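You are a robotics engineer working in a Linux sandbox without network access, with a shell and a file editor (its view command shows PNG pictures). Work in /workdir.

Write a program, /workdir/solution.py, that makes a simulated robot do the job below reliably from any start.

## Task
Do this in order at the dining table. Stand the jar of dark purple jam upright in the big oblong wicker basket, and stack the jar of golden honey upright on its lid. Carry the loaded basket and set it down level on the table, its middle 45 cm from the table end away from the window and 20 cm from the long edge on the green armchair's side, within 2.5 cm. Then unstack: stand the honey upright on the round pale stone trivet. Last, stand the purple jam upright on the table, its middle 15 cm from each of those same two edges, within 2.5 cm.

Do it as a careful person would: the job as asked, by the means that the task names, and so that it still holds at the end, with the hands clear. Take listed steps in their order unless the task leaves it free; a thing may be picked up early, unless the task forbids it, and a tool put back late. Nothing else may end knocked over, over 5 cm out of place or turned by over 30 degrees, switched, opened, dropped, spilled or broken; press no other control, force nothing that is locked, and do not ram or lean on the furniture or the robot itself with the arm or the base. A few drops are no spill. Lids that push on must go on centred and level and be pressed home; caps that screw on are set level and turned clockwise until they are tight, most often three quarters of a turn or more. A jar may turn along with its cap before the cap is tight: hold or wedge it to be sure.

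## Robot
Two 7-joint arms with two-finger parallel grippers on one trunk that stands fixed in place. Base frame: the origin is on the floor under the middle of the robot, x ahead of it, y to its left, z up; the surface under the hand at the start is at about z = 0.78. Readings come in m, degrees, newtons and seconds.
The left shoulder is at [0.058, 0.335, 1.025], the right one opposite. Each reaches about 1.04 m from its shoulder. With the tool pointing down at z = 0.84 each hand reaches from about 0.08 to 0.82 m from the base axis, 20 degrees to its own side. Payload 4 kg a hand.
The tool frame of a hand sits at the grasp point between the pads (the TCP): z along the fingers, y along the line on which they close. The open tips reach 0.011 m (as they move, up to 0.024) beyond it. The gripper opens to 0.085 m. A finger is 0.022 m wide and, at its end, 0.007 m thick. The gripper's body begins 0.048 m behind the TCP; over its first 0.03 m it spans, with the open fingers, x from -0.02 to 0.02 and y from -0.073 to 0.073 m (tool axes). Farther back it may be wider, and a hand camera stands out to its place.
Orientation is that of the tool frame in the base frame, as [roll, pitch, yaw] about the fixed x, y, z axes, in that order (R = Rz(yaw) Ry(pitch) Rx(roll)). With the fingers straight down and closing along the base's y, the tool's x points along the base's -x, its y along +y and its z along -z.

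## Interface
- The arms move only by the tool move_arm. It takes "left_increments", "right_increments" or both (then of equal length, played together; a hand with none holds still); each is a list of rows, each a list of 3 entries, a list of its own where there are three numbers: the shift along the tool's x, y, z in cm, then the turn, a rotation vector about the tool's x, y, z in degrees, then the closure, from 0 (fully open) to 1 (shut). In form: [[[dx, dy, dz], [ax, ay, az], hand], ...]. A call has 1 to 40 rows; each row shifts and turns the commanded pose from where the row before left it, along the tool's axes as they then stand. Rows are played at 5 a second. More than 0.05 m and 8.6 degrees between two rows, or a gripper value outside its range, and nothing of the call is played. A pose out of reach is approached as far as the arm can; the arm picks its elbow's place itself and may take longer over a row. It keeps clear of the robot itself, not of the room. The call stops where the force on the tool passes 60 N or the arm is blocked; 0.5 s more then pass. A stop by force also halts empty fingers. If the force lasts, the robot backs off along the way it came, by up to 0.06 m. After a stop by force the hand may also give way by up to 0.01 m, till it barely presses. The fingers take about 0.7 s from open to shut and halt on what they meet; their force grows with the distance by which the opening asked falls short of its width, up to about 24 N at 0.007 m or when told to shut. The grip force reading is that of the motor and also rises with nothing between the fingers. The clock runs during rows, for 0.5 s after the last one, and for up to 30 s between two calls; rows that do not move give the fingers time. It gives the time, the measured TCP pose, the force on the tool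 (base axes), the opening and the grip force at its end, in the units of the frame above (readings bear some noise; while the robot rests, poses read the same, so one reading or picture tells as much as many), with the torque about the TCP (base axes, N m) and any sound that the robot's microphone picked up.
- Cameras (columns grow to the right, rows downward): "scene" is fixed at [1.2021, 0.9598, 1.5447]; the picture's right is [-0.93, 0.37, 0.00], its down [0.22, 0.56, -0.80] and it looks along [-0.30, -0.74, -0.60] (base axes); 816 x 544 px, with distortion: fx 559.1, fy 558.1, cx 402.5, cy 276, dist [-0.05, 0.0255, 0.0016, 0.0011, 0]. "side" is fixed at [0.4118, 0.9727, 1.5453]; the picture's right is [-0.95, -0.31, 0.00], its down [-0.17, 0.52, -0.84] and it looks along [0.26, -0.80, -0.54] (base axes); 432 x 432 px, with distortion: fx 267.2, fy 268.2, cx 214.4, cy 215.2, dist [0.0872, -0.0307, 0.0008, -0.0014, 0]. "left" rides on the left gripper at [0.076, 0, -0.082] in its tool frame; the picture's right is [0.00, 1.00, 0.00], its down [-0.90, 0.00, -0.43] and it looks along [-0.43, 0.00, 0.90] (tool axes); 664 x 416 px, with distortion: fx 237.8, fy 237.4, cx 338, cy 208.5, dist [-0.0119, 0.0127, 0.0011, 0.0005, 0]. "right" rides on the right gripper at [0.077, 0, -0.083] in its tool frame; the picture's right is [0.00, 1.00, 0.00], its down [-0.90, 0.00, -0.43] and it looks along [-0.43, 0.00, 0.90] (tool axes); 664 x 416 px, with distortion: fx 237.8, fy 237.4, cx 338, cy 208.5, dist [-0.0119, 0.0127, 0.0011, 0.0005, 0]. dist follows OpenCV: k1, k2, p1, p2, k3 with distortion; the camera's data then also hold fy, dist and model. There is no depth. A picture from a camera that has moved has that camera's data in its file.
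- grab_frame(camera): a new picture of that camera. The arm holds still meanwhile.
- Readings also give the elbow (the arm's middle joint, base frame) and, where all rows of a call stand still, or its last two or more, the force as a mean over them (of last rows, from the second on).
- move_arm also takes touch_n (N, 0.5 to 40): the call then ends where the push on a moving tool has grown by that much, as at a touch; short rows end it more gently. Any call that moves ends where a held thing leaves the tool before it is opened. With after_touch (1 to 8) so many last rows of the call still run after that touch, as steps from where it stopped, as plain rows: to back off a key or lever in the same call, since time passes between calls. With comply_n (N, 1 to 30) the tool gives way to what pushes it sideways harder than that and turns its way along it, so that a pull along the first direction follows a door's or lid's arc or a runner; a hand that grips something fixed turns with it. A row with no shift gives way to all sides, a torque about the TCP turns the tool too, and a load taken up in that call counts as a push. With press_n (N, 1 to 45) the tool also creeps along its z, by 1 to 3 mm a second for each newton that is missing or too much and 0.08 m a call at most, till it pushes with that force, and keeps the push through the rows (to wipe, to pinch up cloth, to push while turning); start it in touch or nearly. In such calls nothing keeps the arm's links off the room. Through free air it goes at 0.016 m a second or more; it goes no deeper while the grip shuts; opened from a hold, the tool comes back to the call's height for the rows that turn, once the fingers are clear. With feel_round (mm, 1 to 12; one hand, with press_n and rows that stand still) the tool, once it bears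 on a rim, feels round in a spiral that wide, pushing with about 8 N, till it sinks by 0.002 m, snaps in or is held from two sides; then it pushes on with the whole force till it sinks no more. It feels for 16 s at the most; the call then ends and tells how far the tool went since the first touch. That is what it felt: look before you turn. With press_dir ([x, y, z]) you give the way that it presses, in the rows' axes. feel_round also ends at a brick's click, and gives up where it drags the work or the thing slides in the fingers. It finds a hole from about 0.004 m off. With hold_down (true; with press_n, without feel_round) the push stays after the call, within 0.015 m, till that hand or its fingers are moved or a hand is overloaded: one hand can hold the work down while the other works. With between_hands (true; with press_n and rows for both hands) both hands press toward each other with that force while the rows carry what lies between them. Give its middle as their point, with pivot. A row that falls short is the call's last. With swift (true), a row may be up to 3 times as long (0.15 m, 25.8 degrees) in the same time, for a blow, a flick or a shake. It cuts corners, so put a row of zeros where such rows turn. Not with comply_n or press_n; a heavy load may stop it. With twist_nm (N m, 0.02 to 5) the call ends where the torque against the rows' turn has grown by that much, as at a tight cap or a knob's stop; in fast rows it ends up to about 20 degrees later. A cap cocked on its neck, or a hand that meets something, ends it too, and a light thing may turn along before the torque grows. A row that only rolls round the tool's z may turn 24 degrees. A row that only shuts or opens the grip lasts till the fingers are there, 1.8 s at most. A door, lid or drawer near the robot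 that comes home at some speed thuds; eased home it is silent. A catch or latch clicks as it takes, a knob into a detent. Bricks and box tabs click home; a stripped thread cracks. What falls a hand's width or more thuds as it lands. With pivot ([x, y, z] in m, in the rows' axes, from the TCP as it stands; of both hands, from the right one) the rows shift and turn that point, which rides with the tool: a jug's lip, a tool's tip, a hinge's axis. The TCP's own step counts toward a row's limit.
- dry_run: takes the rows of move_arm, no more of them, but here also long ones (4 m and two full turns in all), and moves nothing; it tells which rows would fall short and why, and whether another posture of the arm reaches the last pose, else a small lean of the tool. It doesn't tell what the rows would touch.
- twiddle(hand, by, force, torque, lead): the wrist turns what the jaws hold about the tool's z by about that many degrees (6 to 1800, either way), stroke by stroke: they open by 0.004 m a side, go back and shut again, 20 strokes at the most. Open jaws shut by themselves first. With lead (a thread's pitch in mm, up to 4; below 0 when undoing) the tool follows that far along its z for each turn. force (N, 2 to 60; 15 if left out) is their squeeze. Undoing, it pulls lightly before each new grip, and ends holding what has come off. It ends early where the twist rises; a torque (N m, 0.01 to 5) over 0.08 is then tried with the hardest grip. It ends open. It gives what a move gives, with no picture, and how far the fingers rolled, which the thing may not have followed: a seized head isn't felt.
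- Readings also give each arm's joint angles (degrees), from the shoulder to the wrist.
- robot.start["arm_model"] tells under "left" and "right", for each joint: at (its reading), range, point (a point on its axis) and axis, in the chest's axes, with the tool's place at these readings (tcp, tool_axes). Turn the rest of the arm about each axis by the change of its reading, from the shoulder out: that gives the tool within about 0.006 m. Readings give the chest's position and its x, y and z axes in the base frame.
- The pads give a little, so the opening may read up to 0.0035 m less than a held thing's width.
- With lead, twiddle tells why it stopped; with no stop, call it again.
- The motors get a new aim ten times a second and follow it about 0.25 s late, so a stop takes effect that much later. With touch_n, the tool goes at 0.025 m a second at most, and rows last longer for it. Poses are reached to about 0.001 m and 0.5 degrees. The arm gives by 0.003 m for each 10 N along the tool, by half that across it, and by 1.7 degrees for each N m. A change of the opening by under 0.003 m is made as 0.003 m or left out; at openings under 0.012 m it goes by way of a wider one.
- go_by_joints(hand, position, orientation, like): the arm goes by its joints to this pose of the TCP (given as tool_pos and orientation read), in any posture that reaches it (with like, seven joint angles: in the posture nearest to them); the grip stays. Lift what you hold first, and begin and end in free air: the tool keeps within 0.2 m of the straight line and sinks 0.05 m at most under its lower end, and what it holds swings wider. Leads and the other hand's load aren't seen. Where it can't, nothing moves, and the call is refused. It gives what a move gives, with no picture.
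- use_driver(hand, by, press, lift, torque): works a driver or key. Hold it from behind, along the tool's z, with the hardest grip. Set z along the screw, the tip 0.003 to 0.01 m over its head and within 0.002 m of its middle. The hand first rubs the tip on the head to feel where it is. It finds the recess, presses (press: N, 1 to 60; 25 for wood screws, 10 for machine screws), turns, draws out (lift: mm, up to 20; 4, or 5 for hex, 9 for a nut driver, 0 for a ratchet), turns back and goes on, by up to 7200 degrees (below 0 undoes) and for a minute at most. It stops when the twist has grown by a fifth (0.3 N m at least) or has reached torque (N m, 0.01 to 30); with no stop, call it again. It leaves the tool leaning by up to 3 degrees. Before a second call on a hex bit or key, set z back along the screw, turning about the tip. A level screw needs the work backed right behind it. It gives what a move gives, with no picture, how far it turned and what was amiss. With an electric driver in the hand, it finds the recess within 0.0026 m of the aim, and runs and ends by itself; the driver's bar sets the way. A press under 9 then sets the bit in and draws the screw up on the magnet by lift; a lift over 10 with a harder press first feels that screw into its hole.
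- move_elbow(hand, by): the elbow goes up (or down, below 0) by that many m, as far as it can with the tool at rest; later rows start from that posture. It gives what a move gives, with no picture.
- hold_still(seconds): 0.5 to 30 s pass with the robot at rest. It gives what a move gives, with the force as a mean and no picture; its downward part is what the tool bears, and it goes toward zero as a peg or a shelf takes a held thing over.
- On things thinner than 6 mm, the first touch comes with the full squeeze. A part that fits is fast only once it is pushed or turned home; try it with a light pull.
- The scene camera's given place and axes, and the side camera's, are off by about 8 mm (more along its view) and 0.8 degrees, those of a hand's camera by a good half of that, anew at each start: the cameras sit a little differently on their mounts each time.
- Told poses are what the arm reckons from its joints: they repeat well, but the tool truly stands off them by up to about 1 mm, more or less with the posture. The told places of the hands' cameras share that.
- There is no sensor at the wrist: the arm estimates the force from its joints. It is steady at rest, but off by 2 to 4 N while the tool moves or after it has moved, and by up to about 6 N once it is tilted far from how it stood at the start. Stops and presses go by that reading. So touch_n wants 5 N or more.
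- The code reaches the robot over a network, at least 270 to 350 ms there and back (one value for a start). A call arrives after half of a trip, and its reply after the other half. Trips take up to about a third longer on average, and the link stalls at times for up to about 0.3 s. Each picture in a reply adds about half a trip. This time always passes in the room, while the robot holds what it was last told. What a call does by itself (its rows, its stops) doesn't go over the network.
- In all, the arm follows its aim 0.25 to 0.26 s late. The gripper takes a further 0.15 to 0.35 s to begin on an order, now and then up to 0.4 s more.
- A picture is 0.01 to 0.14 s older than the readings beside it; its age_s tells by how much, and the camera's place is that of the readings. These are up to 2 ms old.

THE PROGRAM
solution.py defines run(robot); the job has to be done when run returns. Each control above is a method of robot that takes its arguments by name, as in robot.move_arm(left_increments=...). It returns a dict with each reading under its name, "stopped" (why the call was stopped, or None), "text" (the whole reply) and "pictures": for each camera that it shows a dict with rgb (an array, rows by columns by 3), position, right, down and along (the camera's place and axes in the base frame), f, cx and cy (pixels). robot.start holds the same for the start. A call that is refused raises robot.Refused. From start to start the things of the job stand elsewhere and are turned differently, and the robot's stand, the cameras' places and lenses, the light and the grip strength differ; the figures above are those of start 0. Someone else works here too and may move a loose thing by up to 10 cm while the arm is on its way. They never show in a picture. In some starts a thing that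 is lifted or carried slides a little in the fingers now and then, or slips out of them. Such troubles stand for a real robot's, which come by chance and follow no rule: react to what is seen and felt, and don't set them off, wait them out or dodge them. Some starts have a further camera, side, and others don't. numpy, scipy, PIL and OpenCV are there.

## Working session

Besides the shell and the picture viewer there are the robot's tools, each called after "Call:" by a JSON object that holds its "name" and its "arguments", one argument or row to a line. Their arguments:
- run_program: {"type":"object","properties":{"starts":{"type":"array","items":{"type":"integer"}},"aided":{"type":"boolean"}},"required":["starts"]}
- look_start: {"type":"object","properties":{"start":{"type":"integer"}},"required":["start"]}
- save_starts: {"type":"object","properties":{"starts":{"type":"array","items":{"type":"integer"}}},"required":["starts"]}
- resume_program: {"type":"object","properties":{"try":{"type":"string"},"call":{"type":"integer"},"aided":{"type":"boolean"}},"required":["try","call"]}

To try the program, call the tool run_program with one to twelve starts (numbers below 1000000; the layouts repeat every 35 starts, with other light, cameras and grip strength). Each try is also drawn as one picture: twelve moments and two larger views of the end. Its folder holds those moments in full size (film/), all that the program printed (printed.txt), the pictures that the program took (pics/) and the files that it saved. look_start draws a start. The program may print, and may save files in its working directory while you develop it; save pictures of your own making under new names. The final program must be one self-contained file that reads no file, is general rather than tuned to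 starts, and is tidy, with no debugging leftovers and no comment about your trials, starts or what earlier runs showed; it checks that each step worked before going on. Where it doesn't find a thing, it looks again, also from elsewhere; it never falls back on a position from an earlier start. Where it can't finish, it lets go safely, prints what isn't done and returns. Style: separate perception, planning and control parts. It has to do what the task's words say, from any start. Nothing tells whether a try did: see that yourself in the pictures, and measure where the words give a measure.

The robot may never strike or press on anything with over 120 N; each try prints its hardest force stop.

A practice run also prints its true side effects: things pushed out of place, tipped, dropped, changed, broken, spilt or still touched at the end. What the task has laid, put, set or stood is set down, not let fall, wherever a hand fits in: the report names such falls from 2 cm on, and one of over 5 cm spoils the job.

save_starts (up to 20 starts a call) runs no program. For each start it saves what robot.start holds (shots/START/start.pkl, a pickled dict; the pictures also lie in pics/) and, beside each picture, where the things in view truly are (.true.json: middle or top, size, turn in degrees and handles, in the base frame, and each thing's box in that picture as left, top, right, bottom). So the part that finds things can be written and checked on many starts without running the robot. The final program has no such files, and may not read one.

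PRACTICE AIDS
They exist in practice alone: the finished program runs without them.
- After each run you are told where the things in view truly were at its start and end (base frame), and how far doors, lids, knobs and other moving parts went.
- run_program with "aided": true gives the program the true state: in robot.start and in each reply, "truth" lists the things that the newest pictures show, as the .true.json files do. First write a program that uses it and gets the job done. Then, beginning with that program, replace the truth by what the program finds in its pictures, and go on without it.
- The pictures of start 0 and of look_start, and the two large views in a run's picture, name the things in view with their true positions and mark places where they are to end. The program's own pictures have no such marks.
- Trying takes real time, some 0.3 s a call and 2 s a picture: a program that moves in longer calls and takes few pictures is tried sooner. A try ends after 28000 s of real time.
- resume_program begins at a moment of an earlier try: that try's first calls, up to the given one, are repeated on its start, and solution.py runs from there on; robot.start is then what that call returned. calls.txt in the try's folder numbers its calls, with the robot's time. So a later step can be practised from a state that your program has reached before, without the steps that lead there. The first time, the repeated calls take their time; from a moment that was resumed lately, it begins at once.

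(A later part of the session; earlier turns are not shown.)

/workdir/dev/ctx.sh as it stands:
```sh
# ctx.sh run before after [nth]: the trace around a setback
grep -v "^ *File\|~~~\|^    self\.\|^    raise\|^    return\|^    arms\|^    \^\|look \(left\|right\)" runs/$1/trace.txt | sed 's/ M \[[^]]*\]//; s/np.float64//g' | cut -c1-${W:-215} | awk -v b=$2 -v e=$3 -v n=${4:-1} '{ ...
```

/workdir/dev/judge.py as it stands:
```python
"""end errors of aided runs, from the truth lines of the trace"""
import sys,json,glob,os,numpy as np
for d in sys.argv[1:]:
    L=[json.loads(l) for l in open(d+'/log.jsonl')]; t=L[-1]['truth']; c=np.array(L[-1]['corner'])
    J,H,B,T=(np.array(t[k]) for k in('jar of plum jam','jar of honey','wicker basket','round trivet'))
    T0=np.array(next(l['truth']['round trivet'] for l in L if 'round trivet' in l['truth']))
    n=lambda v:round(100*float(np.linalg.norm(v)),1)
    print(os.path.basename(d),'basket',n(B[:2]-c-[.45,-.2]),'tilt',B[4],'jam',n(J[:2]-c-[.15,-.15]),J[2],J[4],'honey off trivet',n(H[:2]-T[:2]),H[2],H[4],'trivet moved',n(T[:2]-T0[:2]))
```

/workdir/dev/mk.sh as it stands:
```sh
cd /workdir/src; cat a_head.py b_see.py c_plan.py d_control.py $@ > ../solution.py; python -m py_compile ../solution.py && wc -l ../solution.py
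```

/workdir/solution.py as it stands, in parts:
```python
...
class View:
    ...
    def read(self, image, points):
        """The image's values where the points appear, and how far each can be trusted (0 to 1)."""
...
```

Call:
{"name": "run_program", "arguments": {
  "starts": [140,141,142,143,144,149,150,152,155,159,162,164],
  "aided": true
}}

```text
start 140: the program ran to its end; ended at 409 s after 173 calls; force stops 0; side effects: none; picture: runs/019_start140/film.png
truly, at the start (base frame, m): jar of plum jam middle [0.471, 0.195, 0.827], turned -76.0 degrees; wicker basket top [0.577, -0.108, 0.788], turned 180.0 degrees; jar of honey middle [0.676, 0.205, 0.827], turned 46.0 degrees; wicker basket middle [0.577, -0.108, 0.845], turned 180.0 degrees; dining table top [0.9, 0.13, 0.78], turned 180.0 degrees; round trivet middle [0.924, 0.049, 0.79], turned 132.0 degrees
truly, at the end (base frame, m): jar of plum jam middle [0.378, 0.158, 0.827], turned -67.0 degrees; wicker basket top [0.678, 0.11, 0.788], turned -135.0 degrees; jar of honey middle [0.9, 0.005, 0.846], turned 75.0 degrees; wicker basket middle [0.678, 0.11, 0.845], turned -135.0 degrees; dining table top [0.9, 0.13, 0.78], turned 180.0 degrees; round trivet middle [0.924, 0.049, 0.79], turned 132.0 degrees; remote control power key middle [0.52, -0.39, 0.801], slid to -0.0 (shut 0.0, open 0.003); remote control middle [0.45, -0.39, 0.789], turned -90.0 degrees
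truly, parts that move: remote control power key slides from 0 (shut) to 3 (open) mm: -0 at the start, -0 to -0 on the way, -0 at the end
The job is done.
real time 788 cpu 38 robot time 407.9

start 141: the program ran to its end; ended at 404 s after 170 calls; force stops 0; side effects: none; picture: runs/019_start141/film.png
truly, at the start (base frame, m): jar of plum jam middle [0.449, 0.116, 0.827], turned 85.0 degrees; wicker basket top [0.582, -0.216, 0.788], turned 180.0 degrees; jar of honey middle [0.795, 0.064, 0.827], turned 85.0 degrees; wicker basket middle [0.582, -0.216, 0.845], turned 180.0 degrees; dining table top [0.85, 0.13, 0.78], turned 180.0 degrees; round trivet middle [0.9, -0.1, 0.79], turned 180.0 degrees; remote control power key middle [0.47, -0.39, 0.801], slid to -0.0 (shut 0.0, open 0.003); remote control middle [0.4, -0.39, 0.789], turned -90.0 degrees
truly, at the end (base frame, m): jar of plum jam middle [0.331, 0.157, 0.827], turned 63.0 degrees; wicker basket top [0.632, 0.107, 0.788], turned 180.0 degrees; jar of honey middle [0.884, -0.103, 0.846], turned 47.0 degrees; wicker basket middle [0.632, 0.107, 0.845], turned 180.0 degrees; dining table top [0.85, 0.13, 0.78], turned 180.0 degrees; round trivet middle [0.9, -0.1, 0.79], turned 180.0 degrees; remote control power key middle [0.47, -0.39, 0.801], slid to -0.0 (shut 0.0, open 0.003); remote control middle [0.4, -0.39, 0.789], turned -90.0 degrees
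truly, parts that move: remote control power key slides from 0 (shut) to 3 (open) mm: -0 at the start, -0 to -0 on the way, -0 at the end
The job is done.
real time 792 cpu 39 robot time 403.3

start 142: the program ran to its end; ended at 419 s after 173 calls; force stops 0; side effects: none; picture: runs/019_start142/film.png
truly, at the start (base frame, m): jar of plum jam middle [0.582, 0.211, 0.827], turned -45.0 degrees; wicker basket top [0.595, -0.116, 0.788], turned 180.0 degrees; jar of honey middle [0.459, 0.076, 0.827], turned 108.0 degrees; wicker basket middle [0.595, -0.116, 0.845], turned 180.0 degrees; dining table top [0.85, 0.18, 0.78], turned 180.0 degrees; round trivet middle [0.904, 0.031, 0.79], turned 169.0 degrees; remote control middle [0.4, -0.34, 0.789], turned -90.0 degrees; remote control power key middle [0.47, -0.34, 0.801], slid to -0.0 (shut 0.0, open 0.003)
truly, at the end (base frame, m): jar of plum jam middle [0.33, 0.21, 0.827], turned -57.0 degrees; wicker basket top [0.63, 0.159, 0.788], turned -158.0 degrees; jar of honey middle [0.877, 0.02, 0.846], turned 101.0 degrees; wicker basket middle [0.63, 0.159, 0.845], turned -158.0 degrees; dining table top [0.85, 0.18, 0.78], turned 180.0 degrees; round trivet middle [0.904, 0.031, 0.79], turned 169.0 degrees; remote control power key middle [0.47, -0.34, 0.801], slid to -0.0 (shut 0.0, open 0.003); remote control middle [0.4, -0.34, 0.789], turned -90.0 degrees
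truly, parts that move: remote control power key slides from 0 (shut) to 3 (open) mm: -0 at the start, -0 to -0 on the way, -0 at the end
re-approach honey
The job is done.
real time 822 cpu 44 robot time 417.5

start 143: the program ran to its end; ended at 413 s after 174 calls; force stops 0; side effects: none; picture: runs/019_start143/film.png
truly, at the start (base frame, m): jar of plum jam middle [0.322, 0.163, 0.827], turned 33.0 degrees; wicker basket top [0.421, -0.242, 0.788], turned 180.0 degrees; jar of honey middle [0.663, 0.049, 0.827], turned 20.0 degrees; wicker basket middle [0.421, -0.242, 0.845], turned 180.0 degrees; dining table top [0.85, 0.08, 0.78], turned 180.0 degrees; round trivet middle [0.867, 0.071, 0.79], turned 27.0 degrees; remote control power key middle [0.47, -0.44, 0.801], slid to -0.0 (shut 0.0, open 0.003); remote control middle [0.4, -0.44, 0.789], turned -90.0 degrees
truly, at the end (base frame, m): jar of plum jam middle [0.33, 0.108, 0.827], turned -79.0 degrees; wicker basket top [0.631, 0.059, 0.788], turned 112.0 degrees; jar of honey middle [0.862, 0.086, 0.846], turned -93.0 degrees; wicker basket middle [0.631, 0.059, 0.845], turned 112.0 degrees; dining table top [0.85, 0.08, 0.78], turned 180.0 degrees; round trivet middle [0.867, 0.071, 0.79], turned 27.0 degrees; remote control power key middle [0.47, -0.44, 0.801], slid to -0.0 (shut 0.0, open 0.003); remote control middle [0.4, -0.44, 0.789], turned -90.0 degrees
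truly, parts that move: remote control power key slides from 0 (shut) to 3 (open) mm: -0 at the start, -0 to -0 on the way, -0 at the end
The job is done.
real time 803 cpu 39 robot time 411.8

start 144: the program ran to its end; ended at 421 s after 180 calls; force stops 0; side effects: none; picture: runs/019_start144/film.png
truly, at the start (base frame, m): jar of plum jam middle [0.313, 0.234, 0.827], turned -34.0 degrees; wicker basket top [0.358, -0.041, 0.788], turned 180.0 degrees; jar of honey middle [0.571, 0.273, 0.827], turned 87.0 degrees; wicker basket middle [0.358, -0.041, 0.845], turned 180.0 degrees; dining table top [0.85, 0.18, 0.78], turned 180.0 degrees; round trivet middle [0.839, 0.078, 0.79], turned -124.0 degrees; remote control power key middle [0.47, -0.34, 0.801], slid to -0.0 (shut 0.0, open 0.003); remote control middle [0.4, -0.34, 0.789], turned -90.0 degrees
truly, at the end (base frame, m): jar of plum jam middle [0.328, 0.212, 0.827], turned -2.0 degrees; wicker basket top [0.626, 0.164, 0.788], turned -127.0 degrees; jar of honey middle [0.836, 0.062, 0.846], turned 116.0 degrees; wicker basket middle [0.626, 0.164, 0.845], turned -127.0 degrees; dining table top [0.85, 0.18, 0.78], turned 180.0 degrees; round trivet middle [0.839, 0.078, 0.79], turned -124.0 degrees; remote control power key middle [0.47, -0.34, 0.801], slid to -0.0 (shut 0.0, open 0.003); remote control middle [0.4, -0.34, 0.789], turned -90.0 degrees
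truly, parts that move: remote control power key slides from 0 (shut) to 3 (open) mm: -0 at the start, -0 to -0 on the way, -0 at the end
re-approach jam
re-approach jam
The job is done.
real time 797 cpu 41 robot time 419.5

start 149: the program ran to its end; ended at 392 s after 172 calls; force stops 0; side effects: none; picture: runs/019_start149/film.png
truly, at the start (base frame, m): jar of plum jam middle [0.588, 0.318, 0.827], turned -82.0 degrees; wicker basket top [0.513, -0.117, 0.788], turned 180.0 degrees; jar of honey middle [0.528, 0.099, 0.827], turned -81.0 degrees; wicker basket middle [0.513, -0.117, 0.845], turned 180.0 degrees; dining table top [0.85, 0.18, 0.78], turned 180.0 degrees; round trivet middle [0.838, 0.047, 0.79], turned -110.0 degrees; remote control middle [0.4, -0.34, 0.789], turned -90.0 degrees; remote control power key middle [0.47, -0.34, 0.801], slid to -0.0 (shut 0.0, open 0.003)
truly, at the end (base frame, m): jar of plum jam middle [0.328, 0.207, 0.827], turned -80.0 degrees; wicker basket top [0.63, 0.16, 0.788], turned -135.0 degrees; jar of honey middle [0.834, 0.03, 0.846], turned -55.0 degrees; wicker basket middle [0.63, 0.16, 0.845], turned -135.0 degrees; dining table top [0.85, 0.18, 0.78], turned 180.0 degrees; round trivet middle [0.838, 0.047, 0.79], turned -110.0 degrees; remote control power key middle [0.47, -0.34, 0.801], slid to -0.0 (shut 0.0, open 0.003); remote control middle [0.4, -0.34, 0.789], turned -90.0 degrees
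truly, parts that move: remote control power key slides from 0 (shut) to 3 (open) mm: -0 at the start, -0 to -0 on the way, -0 at the end
The job is done.
real time 766 cpu 39 robot time 390.9

start 150: the program ran to its end; ended at 391 s after 173 calls; force stops 0; side effects: none; picture: runs/019_start150/film.png
truly, at the start (base frame, m): jar of plum jam middle [0.467, 0.202, 0.827], turned 2.0 degrees; wicker basket top [0.384, -0.092, 0.788], turned 180.0 degrees; jar of honey middle [0.731, 0.299, 0.827], turned -147.0 degrees; wicker basket middle [0.384, -0.092, 0.845], turned 180.0 degrees; dining table top [0.85, 0.18, 0.78], turned 180.0 degrees; round trivet middle [0.81, 0.071, 0.79], turned -132.0 degrees; remote control power key middle [0.47, -0.34, 0.801], slid to -0.0 (shut 0.0, open 0.003); remote control middle [0.4, -0.34, 0.789], turned -90.0 degrees
truly, at the end (base frame, m): jar of plum jam middle [0.33, 0.21, 0.827], turned 20.0 degrees; wicker basket top [0.624, 0.165, 0.788], turned -120.0 degrees; jar of honey middle [0.796, 0.076, 0.846], turned -144.0 degrees; wicker basket middle [0.624, 0.165, 0.845], turned -120.0 degrees; dining table top [0.85, 0.18, 0.78], turned 180.0 degrees; round trivet middle [0.81, 0.071, 0.79], turned -132.0 degrees; remote control power key middle [0.47, -0.34, 0.801], slid to -0.0 (shut 0.0, open 0.003); remote control middle [0.4, -0.34, 0.789], turned -90.0 degrees
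truly, parts that move: remote control power key slides from 0 (shut) to 3 (open) mm: -0 at the start, -0 to -0 on the way, -0 at the end
The job is done.
real time 762 cpu 38 robot time 389.8

start 152: the program ran to its end; ended at 571 s after 247 calls; force stops 0; side effects: none; picture: runs/019_start152/film.png
truly, at the start (base frame, m): jar of plum jam middle [0.448, 0.108, 0.827], turned 145.0 degrees; wicker basket top [0.339, -0.132, 0.788], turned 180.0 degrees; jar of honey middle [0.805, 0.19, 0.827], turned 113.0 degrees; wicker basket middle [0.339, -0.132, 0.845], turned 180.0 degrees; dining table top [0.85, 0.18, 0.78], turned 180.0 degrees; round trivet middle [0.798, 0.016, 0.79], turned -178.0 degrees; remote control power key middle [0.47, -0.34, 0.801], slid to -0.0 (shut 0.0, open 0.003); remote control middle [0.4, -0.34, 0.789], turned -90.0 degrees
truly, at the end (base frame, m): jar of plum jam middle [0.326, 0.208, 0.827], turned 150.0 degrees; wicker basket top [0.627, 0.159, 0.788], turned -135.0 degrees; jar of honey middle [0.796, 0.016, 0.846], turned 140.0 degrees; wicker basket middle [0.627, 0.159, 0.845], turned -135.0 degrees; dining table top [0.85, 0.18, 0.78], turned 180.0 degrees; round trivet middle [0.798, 0.016, 0.79], turned -178.0 degrees; remote control power key middle [0.47, -0.34, 0.801], slid to -0.0 (shut 0.0, open 0.003); remote control middle [0.4, -0.34, 0.789], turned -90.0 degrees
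truly, parts that move: remote control power key slides from 0 (shut) to 3 (open) mm: -0 at the start, -0 to -0 on the way, -0 at the end
Setback: stopped in row 7 (left hand): the held thing left the tool; the commanded pose is now the measured one
Setback: the basket has slid in the fingers and needs a new hold
The job is done.
real time 1173 cpu 56 robot time 569.6

start 155: the program ran to its end; ended at 397 s after 170 calls; force stops 0; side effects: none; picture: runs/019_start155/film.png
truly, at the start (base frame, m): jar of plum jam middle [0.481, 0.116, 0.827], turned 27.0 degrees; wicker basket top [0.59, -0.085, 0.788], turned 180.0 degrees; jar of honey middle [0.628, 0.221, 0.827], turned 42.0 degrees; wicker basket middle [0.59, -0.085, 0.845], turned 180.0 degrees; dining table top [0.85, 0.23, 0.78], turned 180.0 degrees; round trivet middle [0.9, 0.0, 0.79], turned 180.0 degrees; remote control power key middle [0.47, -0.29, 0.801], slid to -0.0 (shut 0.0, open 0.003); remote control middle [0.4, -0.29, 0.789], turned -90.0 degrees
truly, at the end (base frame, m): jar of plum jam middle [0.333, 0.257, 0.827], turned 27.0 degrees; wicker basket top [0.631, 0.208, 0.788], turned 180.0 degrees; jar of honey middle [0.889, -0.006, 0.846], turned 4.0 degrees; wicker basket middle [0.631, 0.208, 0.845], turned 180.0 degrees; dining table top [0.85, 0.23, 0.78], turned 180.0 degrees; round trivet middle [0.9, 0.0, 0.79], turned 180.0 degrees; remote control power key middle [0.47, -0.29, 0.801], slid to -0.0 (shut 0.0, open 0.003); remote control middle [0.4, -0.29, 0.789], turned -90.0 degrees
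truly, parts that move: remote control power key slides from 0 (shut) to 3 (open) mm: -0 at the start, -0 to -0 on the way, -0 at the end
The job is done.
real time 772 cpu 42 robot time 396.1

start 159: the program ran to its end; ended at 407 s after 171 calls; force stops 0; side effects: none; picture: runs/019_start159/film.png
truly, at the start (base frame, m): jar of plum jam middle [0.397, 0.192, 0.827], turned 77.0 degrees; wicker basket top [0.369, -0.02, 0.788], turned 180.0 degrees; jar of honey middle [0.645, 0.156, 0.827], turned -64.0 degrees; wicker basket middle [0.369, -0.02, 0.845], turned 180.0 degrees; dining table top [0.85, 0.18, 0.78], turned 180.0 degrees; round trivet middle [0.845, 0.168, 0.79], turned -156.0 degrees
truly, at the end (base frame, m): jar of plum jam middle [0.329, 0.208, 0.827], turned 141.0 degrees; wicker basket top [0.626, 0.161, 0.788], turned -97.0 degrees; jar of honey middle [0.829, 0.171, 0.846], turned -8.0 degrees; wicker basket middle [0.626, 0.161, 0.845], turned -97.0 degrees; dining table top [0.85, 0.18, 0.78], turned 180.0 degrees; round trivet middle [0.845, 0.168, 0.79], turned -156.0 degrees; remote control power key middle [0.47, -0.34, 0.801], slid to -0.0 (shut 0.0, open 0.003); remote control middle [0.4, -0.34, 0.789], turned -90.0 degrees
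truly, parts that move: remote control power key slides from 0 (shut) to 3 (open) mm: -0 at the start, -0 to -0 on the way, -0 at the end
The job is done.
real time 779 cpu 39 robot time 406.3

start 162: the program ran to its end; ended at 552 s after 242 calls; force stops 0; side effects: none; picture: runs/019_start162/film.png
truly, at the start (base frame, m): jar of plum jam middle [0.609, 0.209, 0.827], turned -56.0 degrees; wicker basket top [0.389, -0.089, 0.788], turned 180.0 degrees; jar of honey middle [0.41, 0.126, 0.827], turned -114.0 degrees; wicker basket middle [0.389, -0.089, 0.845], turned 180.0 degrees; dining table top [0.85, 0.23, 0.78], turned 180.0 degrees; round trivet middle [0.827, 0.076, 0.79], turned -99.0 degrees; remote control power key middle [0.47, -0.29, 0.801], slid to -0.0 (shut 0.0, open 0.003); remote control middle [0.4, -0.29, 0.789], turned -90.0 degrees
truly, at the end (base frame, m): jar of plum jam middle [0.329, 0.26, 0.827], turned -58.0 degrees; wicker basket top [0.629, 0.213, 0.788], turned -135.0 degrees; jar of honey middle [0.827, 0.076, 0.846], turned -83.0 degrees; wicker basket middle [0.629, 0.213, 0.845], turned -135.0 degrees; dining table top [0.85, 0.23, 0.78], turned 180.0 degrees; round trivet middle [0.827, 0.076, 0.79], turned -99.0 degrees; remote control power key middle [0.47, -0.29, 0.801], slid to -0.0 (shut 0.0, open 0.003); remote control middle [0.4, -0.29, 0.789], turned -90.0 degrees
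truly, parts that move: remote control power key slides from 0 (shut) to 3 (open) mm: -0 at the start, -0 to -0 on the way, -0 at the end
re-approach jam
Setback: stopped in row 6 (left hand): the held thing left the tool; the commanded pose is now the measured one
Setback: stopped in row 6 (left hand): the held thing left the tool; the commanded pose is now the measured one
re-approach jam
The job is done.
real time 1015 cpu 57 robot time 550.6

start 164: the program ran to its end; ended at 417 s after 177 calls; force stops 0; side effects: none; picture: runs/019_start164/film.png
truly, at the start (base frame, m): jar of plum jam middle [0.464, 0.063, 0.827], turned 93.0 degrees; wicker basket top [0.385, -0.111, 0.788], turned 180.0 degrees; jar of honey middle [0.658, 0.065, 0.827], turned 174.0 degrees; wicker basket middle [0.385, -0.111, 0.845], turned 180.0 degrees; dining table top [0.85, 0.18, 0.78], turned 180.0 degrees; round trivet middle [0.879, 0.131, 0.79], turned 47.0 degrees; remote control power key middle [0.47, -0.34, 0.801], slid to -0.0 (shut 0.0, open 0.003); remote control middle [0.4, -0.34, 0.789], turned -90.0 degrees
truly, at the end (base frame, m): jar of plum jam middle [0.33, 0.209, 0.827], turned 3.0 degrees; wicker basket top [0.629, 0.157, 0.788], turned 113.0 degrees; jar of honey middle [0.872, 0.144, 0.846], turned 55.0 degrees; wicker basket middle [0.629, 0.157, 0.845], turned 113.0 degrees; dining table top [0.85, 0.18, 0.78], turned 180.0 degrees; round trivet middle [0.879, 0.131, 0.79], turned 47.0 degrees; remote control power key middle [0.47, -0.34, 0.801], slid to -0.0 (shut 0.0, open 0.003); remote control middle [0.4, -0.34, 0.789], turned -90.0 degrees
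truly, parts that move: remote control power key slides from 0 (shut) to 3 (open) mm: -0 at the start, -0 to -0 on the way, -0 at the end
re-approach jam
The job is done.
real time 807 cpu 40 robot time 416.0
```

```bash
cd /workdir/dev; cat t4.py; grep "PLAN JarPlan.*honey" ../runs/019_start140/trace.txt | sed 's/np.float64//g'; grep -A22 "PLAN JarPlan.*honey" ../runs/019_start140/trace.txt | tail -34 | sed 's/ M \[[^]]*\]//' | cut -c1-200 | tail -24
```

```text
from util import *
import time,sys
from data import build
S=build(('a_head','c_plan')); globals().update({k:v for k,v in S.__dict__.items() if k[0]!='_'})
np.set_printoptions(precision=3,suppress=True)
def mom(P,h,pose,load):
    a=P.arms[h]; e,w=a.elbow_and_wrist(pose); return length(2.03*(e-a.shoulder)[:2]+1.98*(w-a.shoulder)[:2]+(1.06+load)*(pose[:3]-a.shoulder)[:2])
def f(p): return 'None' if p is None else f'{p.hand[0]} {p.cost:.2f} l{p.pick[4]:.0f} az{p.pick[3]:.0f}>{p.place[3]:.0f}'
for n in range(25):
    s=load_start(n); t=truth(n); P=Planner(s)
    w=World(Placement(t['corner'],0.),Placement(t['wicker basket'][:2],0.),t['round trivet'][:2],{'jam':at_height(t['jar of plum jam'][:2],.78),'honey':at_height(t['jar of honey'][:2],.78)})
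    t0=time.time()
    a=P.plan_jar(w,'jam','basket'); w.jars['jam']=w.seat('basket')
    b=P.plan_jar(w,'honey','jam'); w.jars['honey']=w.seat('jam')
    c=P.plan_carry(w)
    if c is None: print(n,f(a),'|',f(b),'| NO CARRY',len(P.basket_goals(w))); continue
    mc=max(mom(P,h,p,.87) for h,r in c.routes(w).items() for p in r)
    w=w.with_basket_at(c.goal)
    d=P.plan_jar(w,'honey','trivet'); w.jars['honey']=w.seat('trivet')
    e=P.plan_jar(w,'jam','table')
    print(n,f(a),'|',f(b),'| carry %.2f yaw %.0f sh %.3f room %.3f m%.2f'%(c.cost,c.goal.yaw,length(c.goal.xy-w.spot(BASKET_SPOT)),room_to_trivet(c.goal,w.trivet),mc),c.holds['left'].xy,'|',f(d),'off %.3f m%.2f cl%.3f'%(length(d.place[:2]-w.trivet),mom(P,d.hand,d.place,.55),hand_clearance(np.array([backed(d.place,x) for x in (0,.02,.04,.06,.085)]),w.without('honey'),OPEN_GAP).min()),'|',f(e),'%.1fs'%(time.time()-t0),flush=True)
PLAN JarPlan(cost=(0.0), jar='honey', hand='left', pick=array([  0.6738,   0.2049,   0.85  , -11.9007,  20.    ,   0.    ]), place=array([  0.5766,  -0.1085,   0.952 , -40.4959,  20.    ,   0.    ]))
PLAN JarPlan(cost=(3.2625516294580703), jar='honey', hand='right', pick=array([ 0.6782,  0.1085,  0.952 , 25.7524, 65.    ,  0.    ]), place=array([ 0.9007,  0.007 ,  0.869 , 39.0439, 65.    ,  0.    ]))
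--
PLAN JarPlan(cost=np.float64(3.2625516294580703), jar='honey', hand='right', pick=array([ 0.6782,  0.1085,  0.952 , 25.7524, 65.    ,  0.    ]), place=array([ 0.9007,  0.007 ,  0.869 , 39.0439, 65.   
  #113 275.4 go_b l n0 t [0.3999, 0.5801, 1.1803] [-179.8, -34.9, -59.9] F [0.8, 1.7, -1.4] g 0.0853 J [-72, 24, -23, 63, -24, 105, 105]  
  #114 279.4 go_b r n0 t [0.6087, 0.075, 1.0794] [179.7, -64.8, 26.0] F [4.1, 0.9, -0.3] g 0.0853 J [66, 25, 31, 107, -23, -12, 6]  
  #115 280.7 move r n2 t [0.6088, 0.075, 1.0802] [179.8, -64.8, 25.9] F [4.1, -0.6, -1.0] g 0.0853 J [66, 25, 31, 107, -23, -12, 6]  
  #117 look right ['approach']
REFIND honey [0.6804 0.1095 0.929 ] err [1.4 1.5 0. ]
  #118 283.6 move r n4 t [0.6107, 0.0755, 0.9874] [179.9, -64.9, 25.8] F [4.2, -0.1, -0.2] g 0.0853 J [58, 34, 21, 112, -18, -28, -1]  
  #119 look right ['approach']
REFIND honey [0.6807 0.1092 0.929 ] err [1.7 1.2 0. ]
  #120 286.6 move r n7 t12 [0.6359, 0.0877, 0.9756] [179.9, -64.8, 25.8] F [3.0, -1.0, 0.2] g 0.0853 J [56, 38, 20, 107, -17, -27, -2]  
  #121 look right ['approach']
REFIND honey [0.6809 0.1095 0.929 ] err [1.9 1.5 0. ]
  #122 290.6 move r n12 t12 [0.6814, 0.1092, 0.9521] [179.9, -64.8, 25.9] F [2.5, -0.4, 0.9] g 0.0853 J [52, 44, 18, 98, -16, -24, -3]  
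  #123 look right ['approach']
REFIND honey [0.6811 0.109  0.929 ] err [2.1 1.  0. ]
  #124 293.7 move r n2 t [0.6811, 0.1094, 0.9525] [179.9, -64.9, 25.8] F [2.4, -0.3, 1.5] g 0.0659 J [52, 44, 18, 98, -16, -24, -3]  
  #125 295.7 move r n6 t [0.6814, 0.1104, 1.01] [179.9, -64.9, 25.8] F [2.7, 0.3, -8.7] g 0.0659 J [54, 39, 21, 96, -17, -16, 0]  
      T honey [0.68, 0.109, 0.987, 62.0, 0]
      T honey [0.679, 0.108, 0.986, 62.0, 0]
  #126 look right ['move_jar']
HELD sag 0.0 true 1.0
  #127 300.0 move r n12 t [0.7453, -0.1195, 1.009] [-180.0, -64.8, 39.1] F [3.5, -0.1, -6.0] g 0.0659 J [-17, 41, -33, 98, 61, -18, -26]  
      T honey [0.744, -0.121, 0.986, 75.0, 0]
```

```bash
cd /workdir/dev; python t4.py | sed 's/^\([0-9]*\) .*| carry/\1 carry/' | awk -F'|' '{print $1 "|" $2}' | cut -c1-150 > ../tmp/t4a.txt; sed 's/^S=build(\(.*\)); glob/S=build(\1); S.Planner.TRIVET_OFFSETS=S.Planner.TRIVET_OFFSETS[:9]; glob/; s/for n in range(25)/for n in (0,11,20,2,13,16)/' t4.py > t5.py; grep -v "off 0.0[01]" ../tmp/t4a.txt; echo; python t5.py | sed 's/^\([0-9]*\) .*| carry/\1 carry/' | cut -c1-150
```

```text
0 carry 3.99 yaw 45 sh 0.002 room 0.018 m3.23 [0.09  0.117] | r 3.57 l65 az26>34 off 0.046 m3.50 cl0.017 
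2 carry 1.37 yaw 38 sh 0.000 room 0.069 m3.30 [0.12  0.117] | l 1.11 l45 az-1>-9 off 0.032 m3.42 cl0.023 
5 carry 2.57 yaw 38 sh 0.000 room 0.030 m3.34 [0.    0.117] | r 2.16 l65 az28>34 off 0.046 m3.43 cl0.024 
6 carry 1.75 yaw -68 sh 0.000 room 0.045 m3.11 [-0.09   0.117] | l 1.16 l45 az-2>-32 off 0.032 m3.40 cl0.018 
11 carry 1.62 yaw 45 sh 0.000 room 0.067 m3.30 [0.172 0.   ] | l 1.18 l45 az-2>1 off 0.032 m3.43 cl0.021 
14 carry 5.17 yaw 38 sh 0.002 room 0.020 m3.11 [0.12  0.117] | r 4.72 l65 az26>33 off 0.046 m3.55 cl0.015 
16 carry 1.65 yaw 30 sh 0.000 room 0.042 m3.27 [0.12  0.117] | r 1.44 l65 az31>24 off 0.032 m3.41 cl0.028 
18 carry 2.58 yaw 45 sh 0.000 room 0.027 m3.19 [0.172 0.06 ] | r 2.13 l65 az24>40 off 0.046 m3.42 cl0.022 
23 carry 6.26 yaw -68 sh 0.010 room 0.050 m3.24 [-0.12   0.117] | l 4.32 l50 az-1>-29 off 0.046 m3.53 cl0.011 

0 carry 4.60 yaw 45 sh 0.002 room 0.018 m3.23 [0.09  0.117] | r 4.18 l65 az26>39 off 0.032 m3.55 cl0.016 | r 0.04 l25 az36>37 2.2s
11 carry 1.62 yaw 45 sh 0.000 room 0.067 m3.30 [0.172 0.   ] | l 1.18 l45 az-2>1 off 0.032 m3.43 cl0.021 | r 0.03 l25 az41>44 5.5s
20 carry 3.70 yaw 68 sh 0.008 room 0.011 m3.11 [0.172 0.   ] | l 1.87 l35 az-10>-19 off 0.016 m3.45 cl0.010 | r 0.03 l25 az36>37 1.4s
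2 carry 1.37 yaw 38 sh 0.000 room 0.069 m3.30 [0.12  0.117] | l 1.11 l45 az-1>-9 off 0.032 m3.42 cl0.023 | r 0.03 l25 az41>44 4.8s
13 carry 0.62 yaw 0 sh 0.000 room 0.065 m3.07 [0.03  0.117] | r 0.62 l55 az21>9 off 0.016 m3.37 cl0.035 | r 0.03 l25 az41>44 2.4s
16 carry 1.65 yaw 30 sh 0.000 room 0.042 m3.27 [0.12  0.117] | r 1.44 l65 az31>24 off 0.032 m3.41 cl0.028 | r 0.03 l25 az41>44 4.7s
```

```bash
cd /workdir; cp -r src tmp/src_v3; sh dev/mk.sh; python -c "import ast;ast.parse(open('solution.py').read())"; grep -n "open(\|truth\|pickle\|import \|sleep\|trial\|start [0-9]" solution.py; grep -n "#" solution.py | grep -v "# ---" | cut -c1-150; md5sum solution.py
```

```text
1577 ../solution.py
7:from copy import copy
8:from dataclasses import dataclass, field, replace
9:from functools import cached_property
10:from itertools import combinations, product
12:import cv2
13:import numpy as np
14:from scipy import ndimage
15:from scipy.optimize import least_squares, minimize
16:from scipy.spatial.transform import Rotation
511:                trial = place + band * steps @ free
512:                return 0.003 * steps @ steps - self.match(views, trial[:3], trial[3], band).contrast
571:        yaws, trials = np.arange(0.0, self.PERIOD, 20.0), []
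575:            trials += clearest_first(self.match(views, at_height(middle, z), yaw, 2 * self.band)
577:        return [(trial.top, trial.yaw) for trial in clearest_first(trials)[:count]]
19:# The things, the job's measures, and shared geometry
33:BASKET_RIM = np.array([0.18, 0.125])     # half length and half width, outside
37:JAR_MASS, LOADED_BASKET_MASS = 0.55, 1.74        # kg
39:BASKET_SPOT = (0.45, 0.20)               # from the table's end and its long edge
215:# Perception: pictures and their geometry
221:FRAME_Z = TABLE_Z - 0.015    # the table's frame steps down to its outer edge
222:SIGHT = 0.85             # pictures are too coarse beyond this distance
343:# Perception: calibrating the cameras on the table cloth
420:# Perception: finding the things
439:    contrast: float      # mean contrast along the part of the outline that is in sight
440:    seen: float          # that part, in whole outlines, summed over the views
441:    firmness: float      # the contrast that pins it down in its least certain direction
455:    PERIOD = 180.0       # the turn after which it looks the same
583:LID_OVER_FOOT = (JAR_HEIGHT - 0.002) * UP        # these outlines lie just under the rounded tops
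586:GLOW_BETWEEN = 0.4       # jam glows less than this, and honey more
757:# Planning: reach and clearance
760:TRAVEL_Z = 1.08          # an empty hand swings over everything at this height
761:STAND_OFF = 0.085        # a hand takes its last look from this far behind a grip
762:JAR_GRIP = JAR_HEIGHT - 0.024            # height of the grip over a jar's foot
763:JAR_TRAVEL_Z = RIM_Z + 0.03 + JAR_GRIP   # a held jar passes over the basket's rim
764:RIGHTING_GRIP = 0.014    # a lying jar is gripped this far from its middle to be stood up, so the palm clears its lid
765:LYING_GRIP_SHY = 0.005   # the fingers stop this short of a lying jar's axis, to stay off the ground
767:RIM_GRIP_HALF = BASKET_RIM - 0.008       # the wall's middle at the height of the grip
771:TRIVET_BERTH = 0.018     # the carried basket keeps this far from the trivet
772:BASKET_LEEWAY = 0.016    # the basket may be set this far off its spot to leave the trivet free
773:TRIVET_LEEWAY = 0.046    # the honey may stand this far off the trivet's middle to spare the arm
818:    MASSES = (2.03, 1.98, 1.06)      # kg, lumped at the elbow, the wrist and the tool
819:    SHOULDER_HOLDS = 3.6             # kg m
830:        self.missed = []             # poses that the real arm turned out not to reach
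884:# Planning: grips, the carry, and the order of the steps
1178:# Control: arm motion
1234:            self.reading = self.robot.hold_still(seconds=1.0)        # emptied fingers take a moment to shut
1330:# Control: the job
1333:# Where the cameras look from (place, azimuth, lean); the later pairs only if something is still missing.
1340:ROUNDS, VAIN_SURVEYS, APPROACHES, PEEKS = 14, 3, 5, 3        # how often each is tried at the most
1342:LEAST_LIFT = CARRY_LIFT / 2              # a basket that hangs lower is gripped anew
1343:MOST_SAG = 0.012                         # and so is a jar that has slid down farther
1344:MOVED = 0.012            # a thing that has moved farther than this needs a new plan
1365:        self.sag = 0.0       # how far the jar in the hand has slid down
1515:        # The basket comes down well beside the trivet and covers the last bit low, so it cannot land on it.
4703c478147c3dfb988ddcd5e0bf32f2  solution.py
```

Call:
{"name": "run_program", "arguments": {
  "starts": [25,26,27,28,29,30,31,32,33,34]
}}

```text
start 25: the program ran to its end; ended at 432 s after 178 calls; force stops 0; side effects: none; picture: runs/020_start25/film.png
truly, at the start (base frame, m): jar of plum jam middle [0.467, 0.097, 0.827], turned -93.0 degrees; wicker basket top [0.546, -0.083, 0.788], turned 180.0 degrees; jar of honey middle [0.424, 0.321, 0.827], turned -90.0 degrees; wicker basket middle [0.546, -0.083, 0.845], turned 180.0 degrees; dining table top [0.85, 0.23, 0.78], turned 180.0 degrees; round trivet middle [0.906, 0.152, 0.79], turned -104.0 degrees; remote control power key middle [0.47, -0.29, 0.801], slid to -0.0 (shut 0.0, open 0.003); remote control middle [0.4, -0.29, 0.789], turned -90.0 degrees
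truly, at the end (base frame, m): jar of plum jam middle [0.33, 0.259, 0.827], turned -17.0 degrees; wicker basket top [0.632, 0.211, 0.788], turned -135.0 degrees; jar of honey middle [0.899, 0.137, 0.846], turned -74.0 degrees; wicker basket middle [0.632, 0.211, 0.845], turned -135.0 degrees; dining table top [0.85, 0.23, 0.78], turned 180.0 degrees; round trivet middle [0.906, 0.152, 0.79], turned -104.0 degrees; remote control power key middle [0.47, -0.29, 0.801], slid to -0.0 (shut 0.0, open 0.003); remote control middle [0.4, -0.29, 0.789], turned -90.0 degrees
truly, parts that move: remote control power key slides from 0 (shut) to 3 (open) mm: -0 at the start, -0 to -0 on the way, -0 at the end
The job is done.

start 26: the program ran to its end; ended at 383 s after 169 calls; force stops 0; side effects: none; picture: runs/020_start26/film.png
truly, at the start (base frame, m): jar of plum jam middle [0.579, 0.144, 0.827], turned -156.0 degrees; wicker basket top [0.496, -0.179, 0.788], turned 180.0 degrees; jar of honey middle [0.725, 0.281, 0.827], turned 18.0 degrees; wicker basket middle [0.496, -0.179, 0.845], turned 180.0 degrees; dining table top [0.85, 0.18, 0.78], turned 180.0 degrees; round trivet middle [0.838, 0.052, 0.79], turned -159.0 degrees; remote control middle [0.4, -0.34, 0.789], turned -90.0 degrees
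truly, at the end (base frame, m): jar of plum jam middle [0.331, 0.21, 0.827], turned -143.0 degrees; wicker basket top [0.633, 0.158, 0.788], turned -135.0 degrees; jar of honey middle [0.838, 0.034, 0.846], turned 29.0 degrees; wicker basket middle [0.633, 0.158, 0.845], turned -135.0 degrees; dining table top [0.85, 0.18, 0.78], turned 180.0 degrees; round trivet middle [0.838, 0.052, 0.79], turned -159.0 degrees; remote control power key middle [0.47, -0.34, 0.801], slid to -0.0 (shut 0.0, open 0.003); remote control middle [0.4, -0.34, 0.789], turned -90.0 degrees
truly, parts that move: remote control power key slides from 0 (shut) to 3 (open) mm: -0 at the start, -0 to -0 on the way, -0 at the end
The job is done.

start 27: the program ran to its end; ended at 2122 s after 1064 calls; force stops 0; side effects: none; picture: runs/020_start27/film.png
truly, at the start (base frame, m): jar of plum jam middle [0.615, 0.236, 0.827], turned 132.0 degrees; wicker basket top [0.43, -0.123, 0.788], turned 180.0 degrees; jar of honey middle [0.423, 0.188, 0.827], turned 9.0 degrees; wicker basket middle [0.43, -0.123, 0.845], turned 180.0 degrees; dining table top [0.9, 0.18, 0.78], turned 180.0 degrees; round trivet middle [0.917, 0.051, 0.79], turned 178.0 degrees; remote control middle [0.45, -0.34, 0.789], turned -90.0 degrees
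truly, at the end (base frame, m): jar of plum jam middle [0.381, 0.207, 0.827], turned 139.0 degrees; wicker basket top [0.675, 0.167, 0.788], turned -141.0 degrees; jar of honey middle [0.875, 0.03, 0.846], turned 37.0 degrees; wicker basket middle [0.675, 0.167, 0.845], turned -141.0 degrees; dining table top [0.9, 0.18, 0.78], turned 180.0 degrees; round trivet middle [0.917, 0.051, 0.79], turned 178.0 degrees; remote control power key middle [0.52, -0.34, 0.801], slid to -0.0 (shut 0.0, open 0.003); remote control middle [0.45, -0.34, 0.789], turned -90.0 degrees
truly, parts that move: remote control power key slides from 0 (shut) to 3 (open) mm: -0 at the start, -0 to -0 on the way, -0 at the end
Setback: the hand could not get to the basket
Setback: the basket has slid in the fingers and needs a new hold
Setback: the hand could not get to the basket
Setback: the hand could not get to the basket
Setback: the hand could not get to the basket
Setback: the hand could not get to the basket
Setback: the hand could not get to the basket
Setback: the hand could not get to the basket
Setback: the hand could not get to the basket
Setback: the hand could not get to the basket
Setback: the hand could not get to the basket
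Setback: the hand could not get to the basket
The job is done.

start 28: the program ran to its end; ended at 499 s after 219 calls; force stops 0; side effects: none; picture: runs/020_start28/film.png
truly, at the start (base frame, m): jar of plum jam middle [0.594, 0.251, 0.827], turned 73.0 degrees; wicker basket top [0.346, -0.152, 0.788], turned 180.0 degrees; jar of honey middle [0.591, 0.079, 0.827], turned 149.0 degrees; wicker basket middle [0.346, -0.152, 0.845], turned 180.0 degrees; dining table top [0.85, 0.18, 0.78], turned 180.0 degrees; round trivet middle [0.821, 0.119, 0.79], turned -180.0 degrees; remote control middle [0.4, -0.34, 0.789], turned -90.0 degrees
truly, at the end (base frame, m): jar of plum jam middle [0.329, 0.208, 0.827], turned 99.0 degrees; wicker basket top [0.618, 0.162, 0.788], turned -99.0 degrees; jar of honey middle [0.803, 0.121, 0.846], turned -159.0 degrees; wicker basket middle [0.618, 0.162, 0.845], turned -99.0 degrees; dining table top [0.85, 0.18, 0.78], turned 180.0 degrees; round trivet middle [0.821, 0.119, 0.79], turned -180.0 degrees; remote control power key middle [0.47, -0.34, 0.801], slid to -0.0 (shut 0.0, open 0.003); remote control middle [0.4, -0.34, 0.789], turned -90.0 degrees
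truly, parts that move: remote control power key slides from 0 (shut) to 3 (open) mm: -0 at the start, -0 to -0 on the way, -0 at the end
Setback: the basket has slid in the fingers and needs a new hold
The job is done.

start 29: the program ran to its end; ended at 409 s after 173 calls; force stops 0; side effects: none; picture: runs/020_start29/film.png
truly, at the start (base frame, m): jar of plum jam middle [0.671, 0.313, 0.827], turned -5.0 degrees; wicker basket top [0.452, -0.179, 0.788], turned 180.0 degrees; jar of honey middle [0.367, 0.082, 0.827], turned 130.0 degrees; wicker basket middle [0.452, -0.179, 0.845], turned 180.0 degrees; dining table top [0.85, 0.18, 0.78], turned 180.0 degrees; round trivet middle [0.879, 0.065, 0.79], turned 122.0 degrees; remote control middle [0.4, -0.34, 0.789], turned -90.0 degrees; remote control power key middle [0.47, -0.34, 0.801], slid to -0.0 (shut 0.0, open 0.003)
truly, at the end (base frame, m): jar of plum jam middle [0.33, 0.207, 0.827], turned -22.0 degrees; wicker basket top [0.632, 0.159, 0.788], turned -135.0 degrees; jar of honey middle [0.867, 0.055, 0.846], turned 145.0 degrees; wicker basket middle [0.632, 0.159, 0.845], turned -135.0 degrees; dining table top [0.85, 0.18, 0.78], turned 180.0 degrees; round trivet middle [0.879, 0.065, 0.79], turned 122.0 degrees; remote control power key middle [0.47, -0.34, 0.801], slid to -0.0 (shut 0.0, open 0.003); remote control middle [0.4, -0.34, 0.789], turned -90.0 degrees
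truly, parts that move: remote control power key slides from 0 (shut) to 3 (open) mm: -0 at the start, -0 to -0 on the way, -0 at the end
The job is done.

start 30: the program ran to its end; ended at 411 s after 180 calls; force stops 0; side effects: none; picture: runs/020_start30/film.png
truly, at the start (base frame, m): jar of plum jam middle [0.337, 0.219, 0.827], turned -164.0 degrees; wicker basket top [0.389, -0.091, 0.788], turned 180.0 degrees; jar of honey middle [0.613, 0.134, 0.827], turned 31.0 degrees; wicker basket middle [0.389, -0.091, 0.845], turned 180.0 degrees; dining table top [0.85, 0.23, 0.78], turned 180.0 degrees; round trivet middle [0.809, 0.065, 0.79], turned 84.0 degrees; remote control middle [0.4, -0.29, 0.789], turned -90.0 degrees; remote control power key middle [0.47, -0.29, 0.801], slid to -0.0 (shut 0.0, open 0.003)
truly, at the end (base frame, m): jar of plum jam middle [0.33, 0.26, 0.827], turned -170.0 degrees; wicker basket top [0.632, 0.214, 0.788], turned -134.0 degrees; jar of honey middle [0.809, 0.063, 0.846], turned 41.0 degrees; wicker basket middle [0.632, 0.214, 0.845], turned -134.0 degrees; dining table top [0.85, 0.23, 0.78], turned 180.0 degrees; round trivet middle [0.809, 0.065, 0.79], turned 84.0 degrees; remote control power key middle [0.47, -0.29, 0.801], slid to -0.0 (shut 0.0, open 0.003); remote control middle [0.4, -0.29, 0.789], turned -90.0 degrees
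truly, parts that move: remote control power key slides from 0 (shut) to 3 (open) mm: -0 at the start, -0 to -0 on the way, -0 at the end
The job is done.

start 31: the program ran to its end; ended at 401 s after 172 calls; force stops 0; side effects: none; picture: runs/020_start31/film.png
truly, at the start (base frame, m): jar of plum jam middle [0.398, 0.208, 0.827], turned 91.0 degrees; wicker basket top [0.465, -0.013, 0.788], turned 180.0 degrees; jar of honey middle [0.566, 0.341, 0.827], turned 0.0 degrees; wicker basket middle [0.465, -0.013, 0.845], turned 180.0 degrees; dining table top [0.85, 0.23, 0.78], turned 180.0 degrees; round trivet middle [0.795, 0.097, 0.79], turned -152.0 degrees; remote control middle [0.4, -0.29, 0.789], turned -90.0 degrees; remote control power key middle [0.47, -0.29, 0.801], slid to -0.0 (shut 0.0, open 0.003)
truly, at the end (base frame, m): jar of plum jam middle [0.329, 0.262, 0.827], turned 125.0 degrees; wicker basket top [0.617, 0.223, 0.788], turned -127.0 degrees; jar of honey middle [0.795, 0.096, 0.846], turned 11.0 degrees; wicker basket middle [0.617, 0.223, 0.845], turned -127.0 degrees; dining table top [0.85, 0.23, 0.78], turned 180.0 degrees; round trivet middle [0.795, 0.097, 0.79], turned -152.0 degrees; remote control power key middle [0.47, -0.29, 0.801], slid to -0.0 (shut 0.0, open 0.003); remote control middle [0.4, -0.29, 0.789], turned -90.0 degrees
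truly, parts that move: remote control power key slides from 0 (shut) to 3 (open) mm: -0 at the start, -0 to -0 on the way, -0 at the end
The job is done.

start 32: the program ran to its end; ended at 412 s after 173 calls; force stops 0; side effects: none; picture: runs/020_start32/film.png
truly, at the start (base frame, m): jar of plum jam middle [0.345, 0.192, 0.827], turned -39.0 degrees; wicker basket top [0.329, -0.057, 0.788], turned 180.0 degrees; jar of honey middle [0.535, 0.312, 0.827], turned 8.0 degrees; wicker basket middle [0.329, -0.057, 0.845], turned 180.0 degrees; dining table top [0.85, 0.18, 0.78], turned 180.0 degrees; round trivet middle [0.858, 0.091, 0.79], turned 61.0 degrees
truly, at the end (base frame, m): jar of plum jam middle [0.332, 0.209, 0.827], turned 1.0 degrees; wicker basket top [0.632, 0.159, 0.788], turned -127.0 degrees; jar of honey middle [0.826, 0.099, 0.846], turned -22.0 degrees; wicker basket middle [0.632, 0.159, 0.845], turned -127.0 degrees; dining table top [0.85, 0.18, 0.78], turned 180.0 degrees; round trivet middle [0.858, 0.091, 0.79], turned 61.0 degrees; remote control power key middle [0.47, -0.34, 0.801], slid to -0.0 (shut 0.0, open 0.003); remote control middle [0.4, -0.34, 0.789], turned -90.0 degrees
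truly, parts that move: remote control power key slides from 0 (shut) to 3 (open) mm: -0 at the start, -0 to -0 on the way, -0 at the end
The job is done.

start 33: the program ran to its end; ended at 434 s after 184 calls; force stops 0; side effects: none; picture: runs/020_start33/film.png
truly, at the start (base frame, m): jar of plum jam middle [0.519, 0.289, 0.827], turned 112.0 degrees; wicker basket top [0.468, -0.109, 0.788], turned 180.0 degrees; jar of honey middle [0.665, 0.073, 0.827], turned -168.0 degrees; wicker basket middle [0.468, -0.109, 0.845], turned 180.0 degrees; dining table top [0.85, 0.18, 0.78], turned 180.0 degrees; round trivet middle [0.846, 0.055, 0.79], turned -169.0 degrees
truly, at the end (base frame, m): jar of plum jam middle [0.33, 0.21, 0.827], turned 114.0 degrees; wicker basket top [0.628, 0.161, 0.788], turned -143.0 degrees; jar of honey middle [0.832, 0.048, 0.846], turned -95.0 degrees; wicker basket middle [0.628, 0.161, 0.845], turned -143.0 degrees; dining table top [0.85, 0.18, 0.78], turned 180.0 degrees; round trivet middle [0.846, 0.055, 0.79], turned -169.0 degrees; remote control power key middle [0.47, -0.34, 0.801], slid to -0.0 (shut 0.0, open 0.003); remote control middle [0.4, -0.34, 0.789], turned -90.0 degrees
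truly, parts that move: remote control power key slides from 0 (shut) to 3 (open) mm: -0 at the start, -0 to -0 on the way, -0 at the end
The job is done.

start 34: the program ran to its end; ended at 405 s after 171 calls; force stops 0; side effects: none; picture: runs/020_start34/film.png
truly, at the start (base frame, m): jar of plum jam middle [0.437, 0.006, 0.827], turned -147.0 degrees; wicker basket top [0.346, -0.197, 0.788], turned 180.0 degrees; jar of honey middle [0.789, 0.198, 0.827], turned 118.0 degrees; wicker basket middle [0.346, -0.197, 0.845], turned 180.0 degrees; dining table top [0.85, 0.13, 0.78], turned 180.0 degrees; round trivet middle [0.874, 0.003, 0.79], turned -40.0 degrees; remote control power key middle [0.47, -0.39, 0.801], slid to -0.0 (shut 0.0, open 0.003); remote control middle [0.4, -0.39, 0.789], turned -90.0 degrees
truly, at the end (base frame, m): jar of plum jam middle [0.328, 0.157, 0.827], turned -94.0 degrees; wicker basket top [0.628, 0.112, 0.788], turned -120.0 degrees; jar of honey middle [0.858, -0.004, 0.846], turned 131.0 degrees; wicker basket middle [0.628, 0.112, 0.845], turned -120.0 degrees; dining table top [0.85, 0.13, 0.78], turned 180.0 degrees; round trivet middle [0.874, 0.003, 0.79], turned -40.0 degrees; remote control power key middle [0.47, -0.39, 0.801], slid to -0.0 (shut 0.0, open 0.003); remote control middle [0.4, -0.39, 0.789], turned -90.0 degrees
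truly, parts that move: remote control power key slides from 0 (shut) to 3 (open) mm: -0 at the start, -0 to -0 on the way, -0 at the end
The job is done.
```

```bash
cd /workdir; md5sum solution.py; cp solution.py tmp/solution_v3_clean.py; python dev/judge.py runs/020_* 2>&1 | cut -c1-200; ls runs/020_start27; sed -n 60,130p runs/020_start27/calls.txt | cut -c1-160
```

```text
4703c478147c3dfb988ddcd5e0bf32f2  solution.py
Traceback (most recent call last):
  File "/workdir/dev/judge.py", line 4, in <module>
    L=[json.loads(l) for l in open(d+'/log.jsonl')]; t=L[-1]['truth']; c=np.array(L[-1]['corner'])
                              ~~~~^^^^^^^^^^^^^^^^
FileNotFoundError: [Errno 2] No such file or directory: 'runs/020_start25/log.jsonl'
calls.txt
film
film.png
pics
printed.txt
solution.py
60 147.1 s move_arm
61 148.8 s move_arm
62 150.4 s move_arm
63 152.3 s move_arm
64 152.7 s grab_frame
65 158.3 s move_arm
66 161.1 s go_by_joints
67 165.4 s go_by_joints
68 167.3 s move_arm
69 167.6 s dry_run
70 168.0 s grab_frame
71 168.6 s grab_frame
72 171.1 s move_arm
73 171.5 s grab_frame
74 172.0 s grab_frame
75 174.7 s move_arm
76 175.1 s grab_frame
77 175.6 s grab_frame
78 179.3 s move_arm
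79 179.7 s grab_frame
80 180.2 s grab_frame
81 183.1 s move_arm
82 188.4 s go_by_joints
83 189.8 s go_by_joints
84 191.0 s move_arm
85 191.5 s dry_run
86 191.9 s grab_frame
87 192.4 s grab_frame
88 198.0 s go_by_joints
89 199.5 s go_by_joints
90 200.8 s move_arm
91 201.2 s dry_run
92 201.5 s grab_frame
93 202.0 s grab_frame
94 204.6 s move_arm
95 205.0 s grab_frame
96 205.6 s grab_frame
97 208.4 s move_arm
98 208.7 s grab_frame
99 209.2 s grab_frame
100 212.7 s move_arm
101 213.2 s grab_frame
102 213.7 s grab_frame
103 216.3 s move_arm
104 221.7 s go_by_joints
105 223.2 s go_by_joints
106 224.4 s move_arm
107 224.8 s dry_run
108 225.1 s grab_frame
109 225.7 s grab_frame
110 231.5 s go_by_joints
111 232.9 s go_by_joints
112 234.2 s move_arm
113 234.5 s dry_run
114 234.9 s grab_frame
115 235.4 s grab_frame
116 237.9 s move_arm
117 238.2 s grab_frame
118 238.8 s grab_frame
119 241.6 s move_arm
120 242.0 s grab_frame
121 242.5 s grab_frame
122 246.2 s move_arm
123 246.6 s grab_frame
124 247.1 s grab_frame
125 249.8 s move_arm
126 251.7 s move_arm
127 255.8 s go_by_joints
128 261.4 s go_by_joints
129 261.8 s grab_frame
130 262.3 s grab_frame
```

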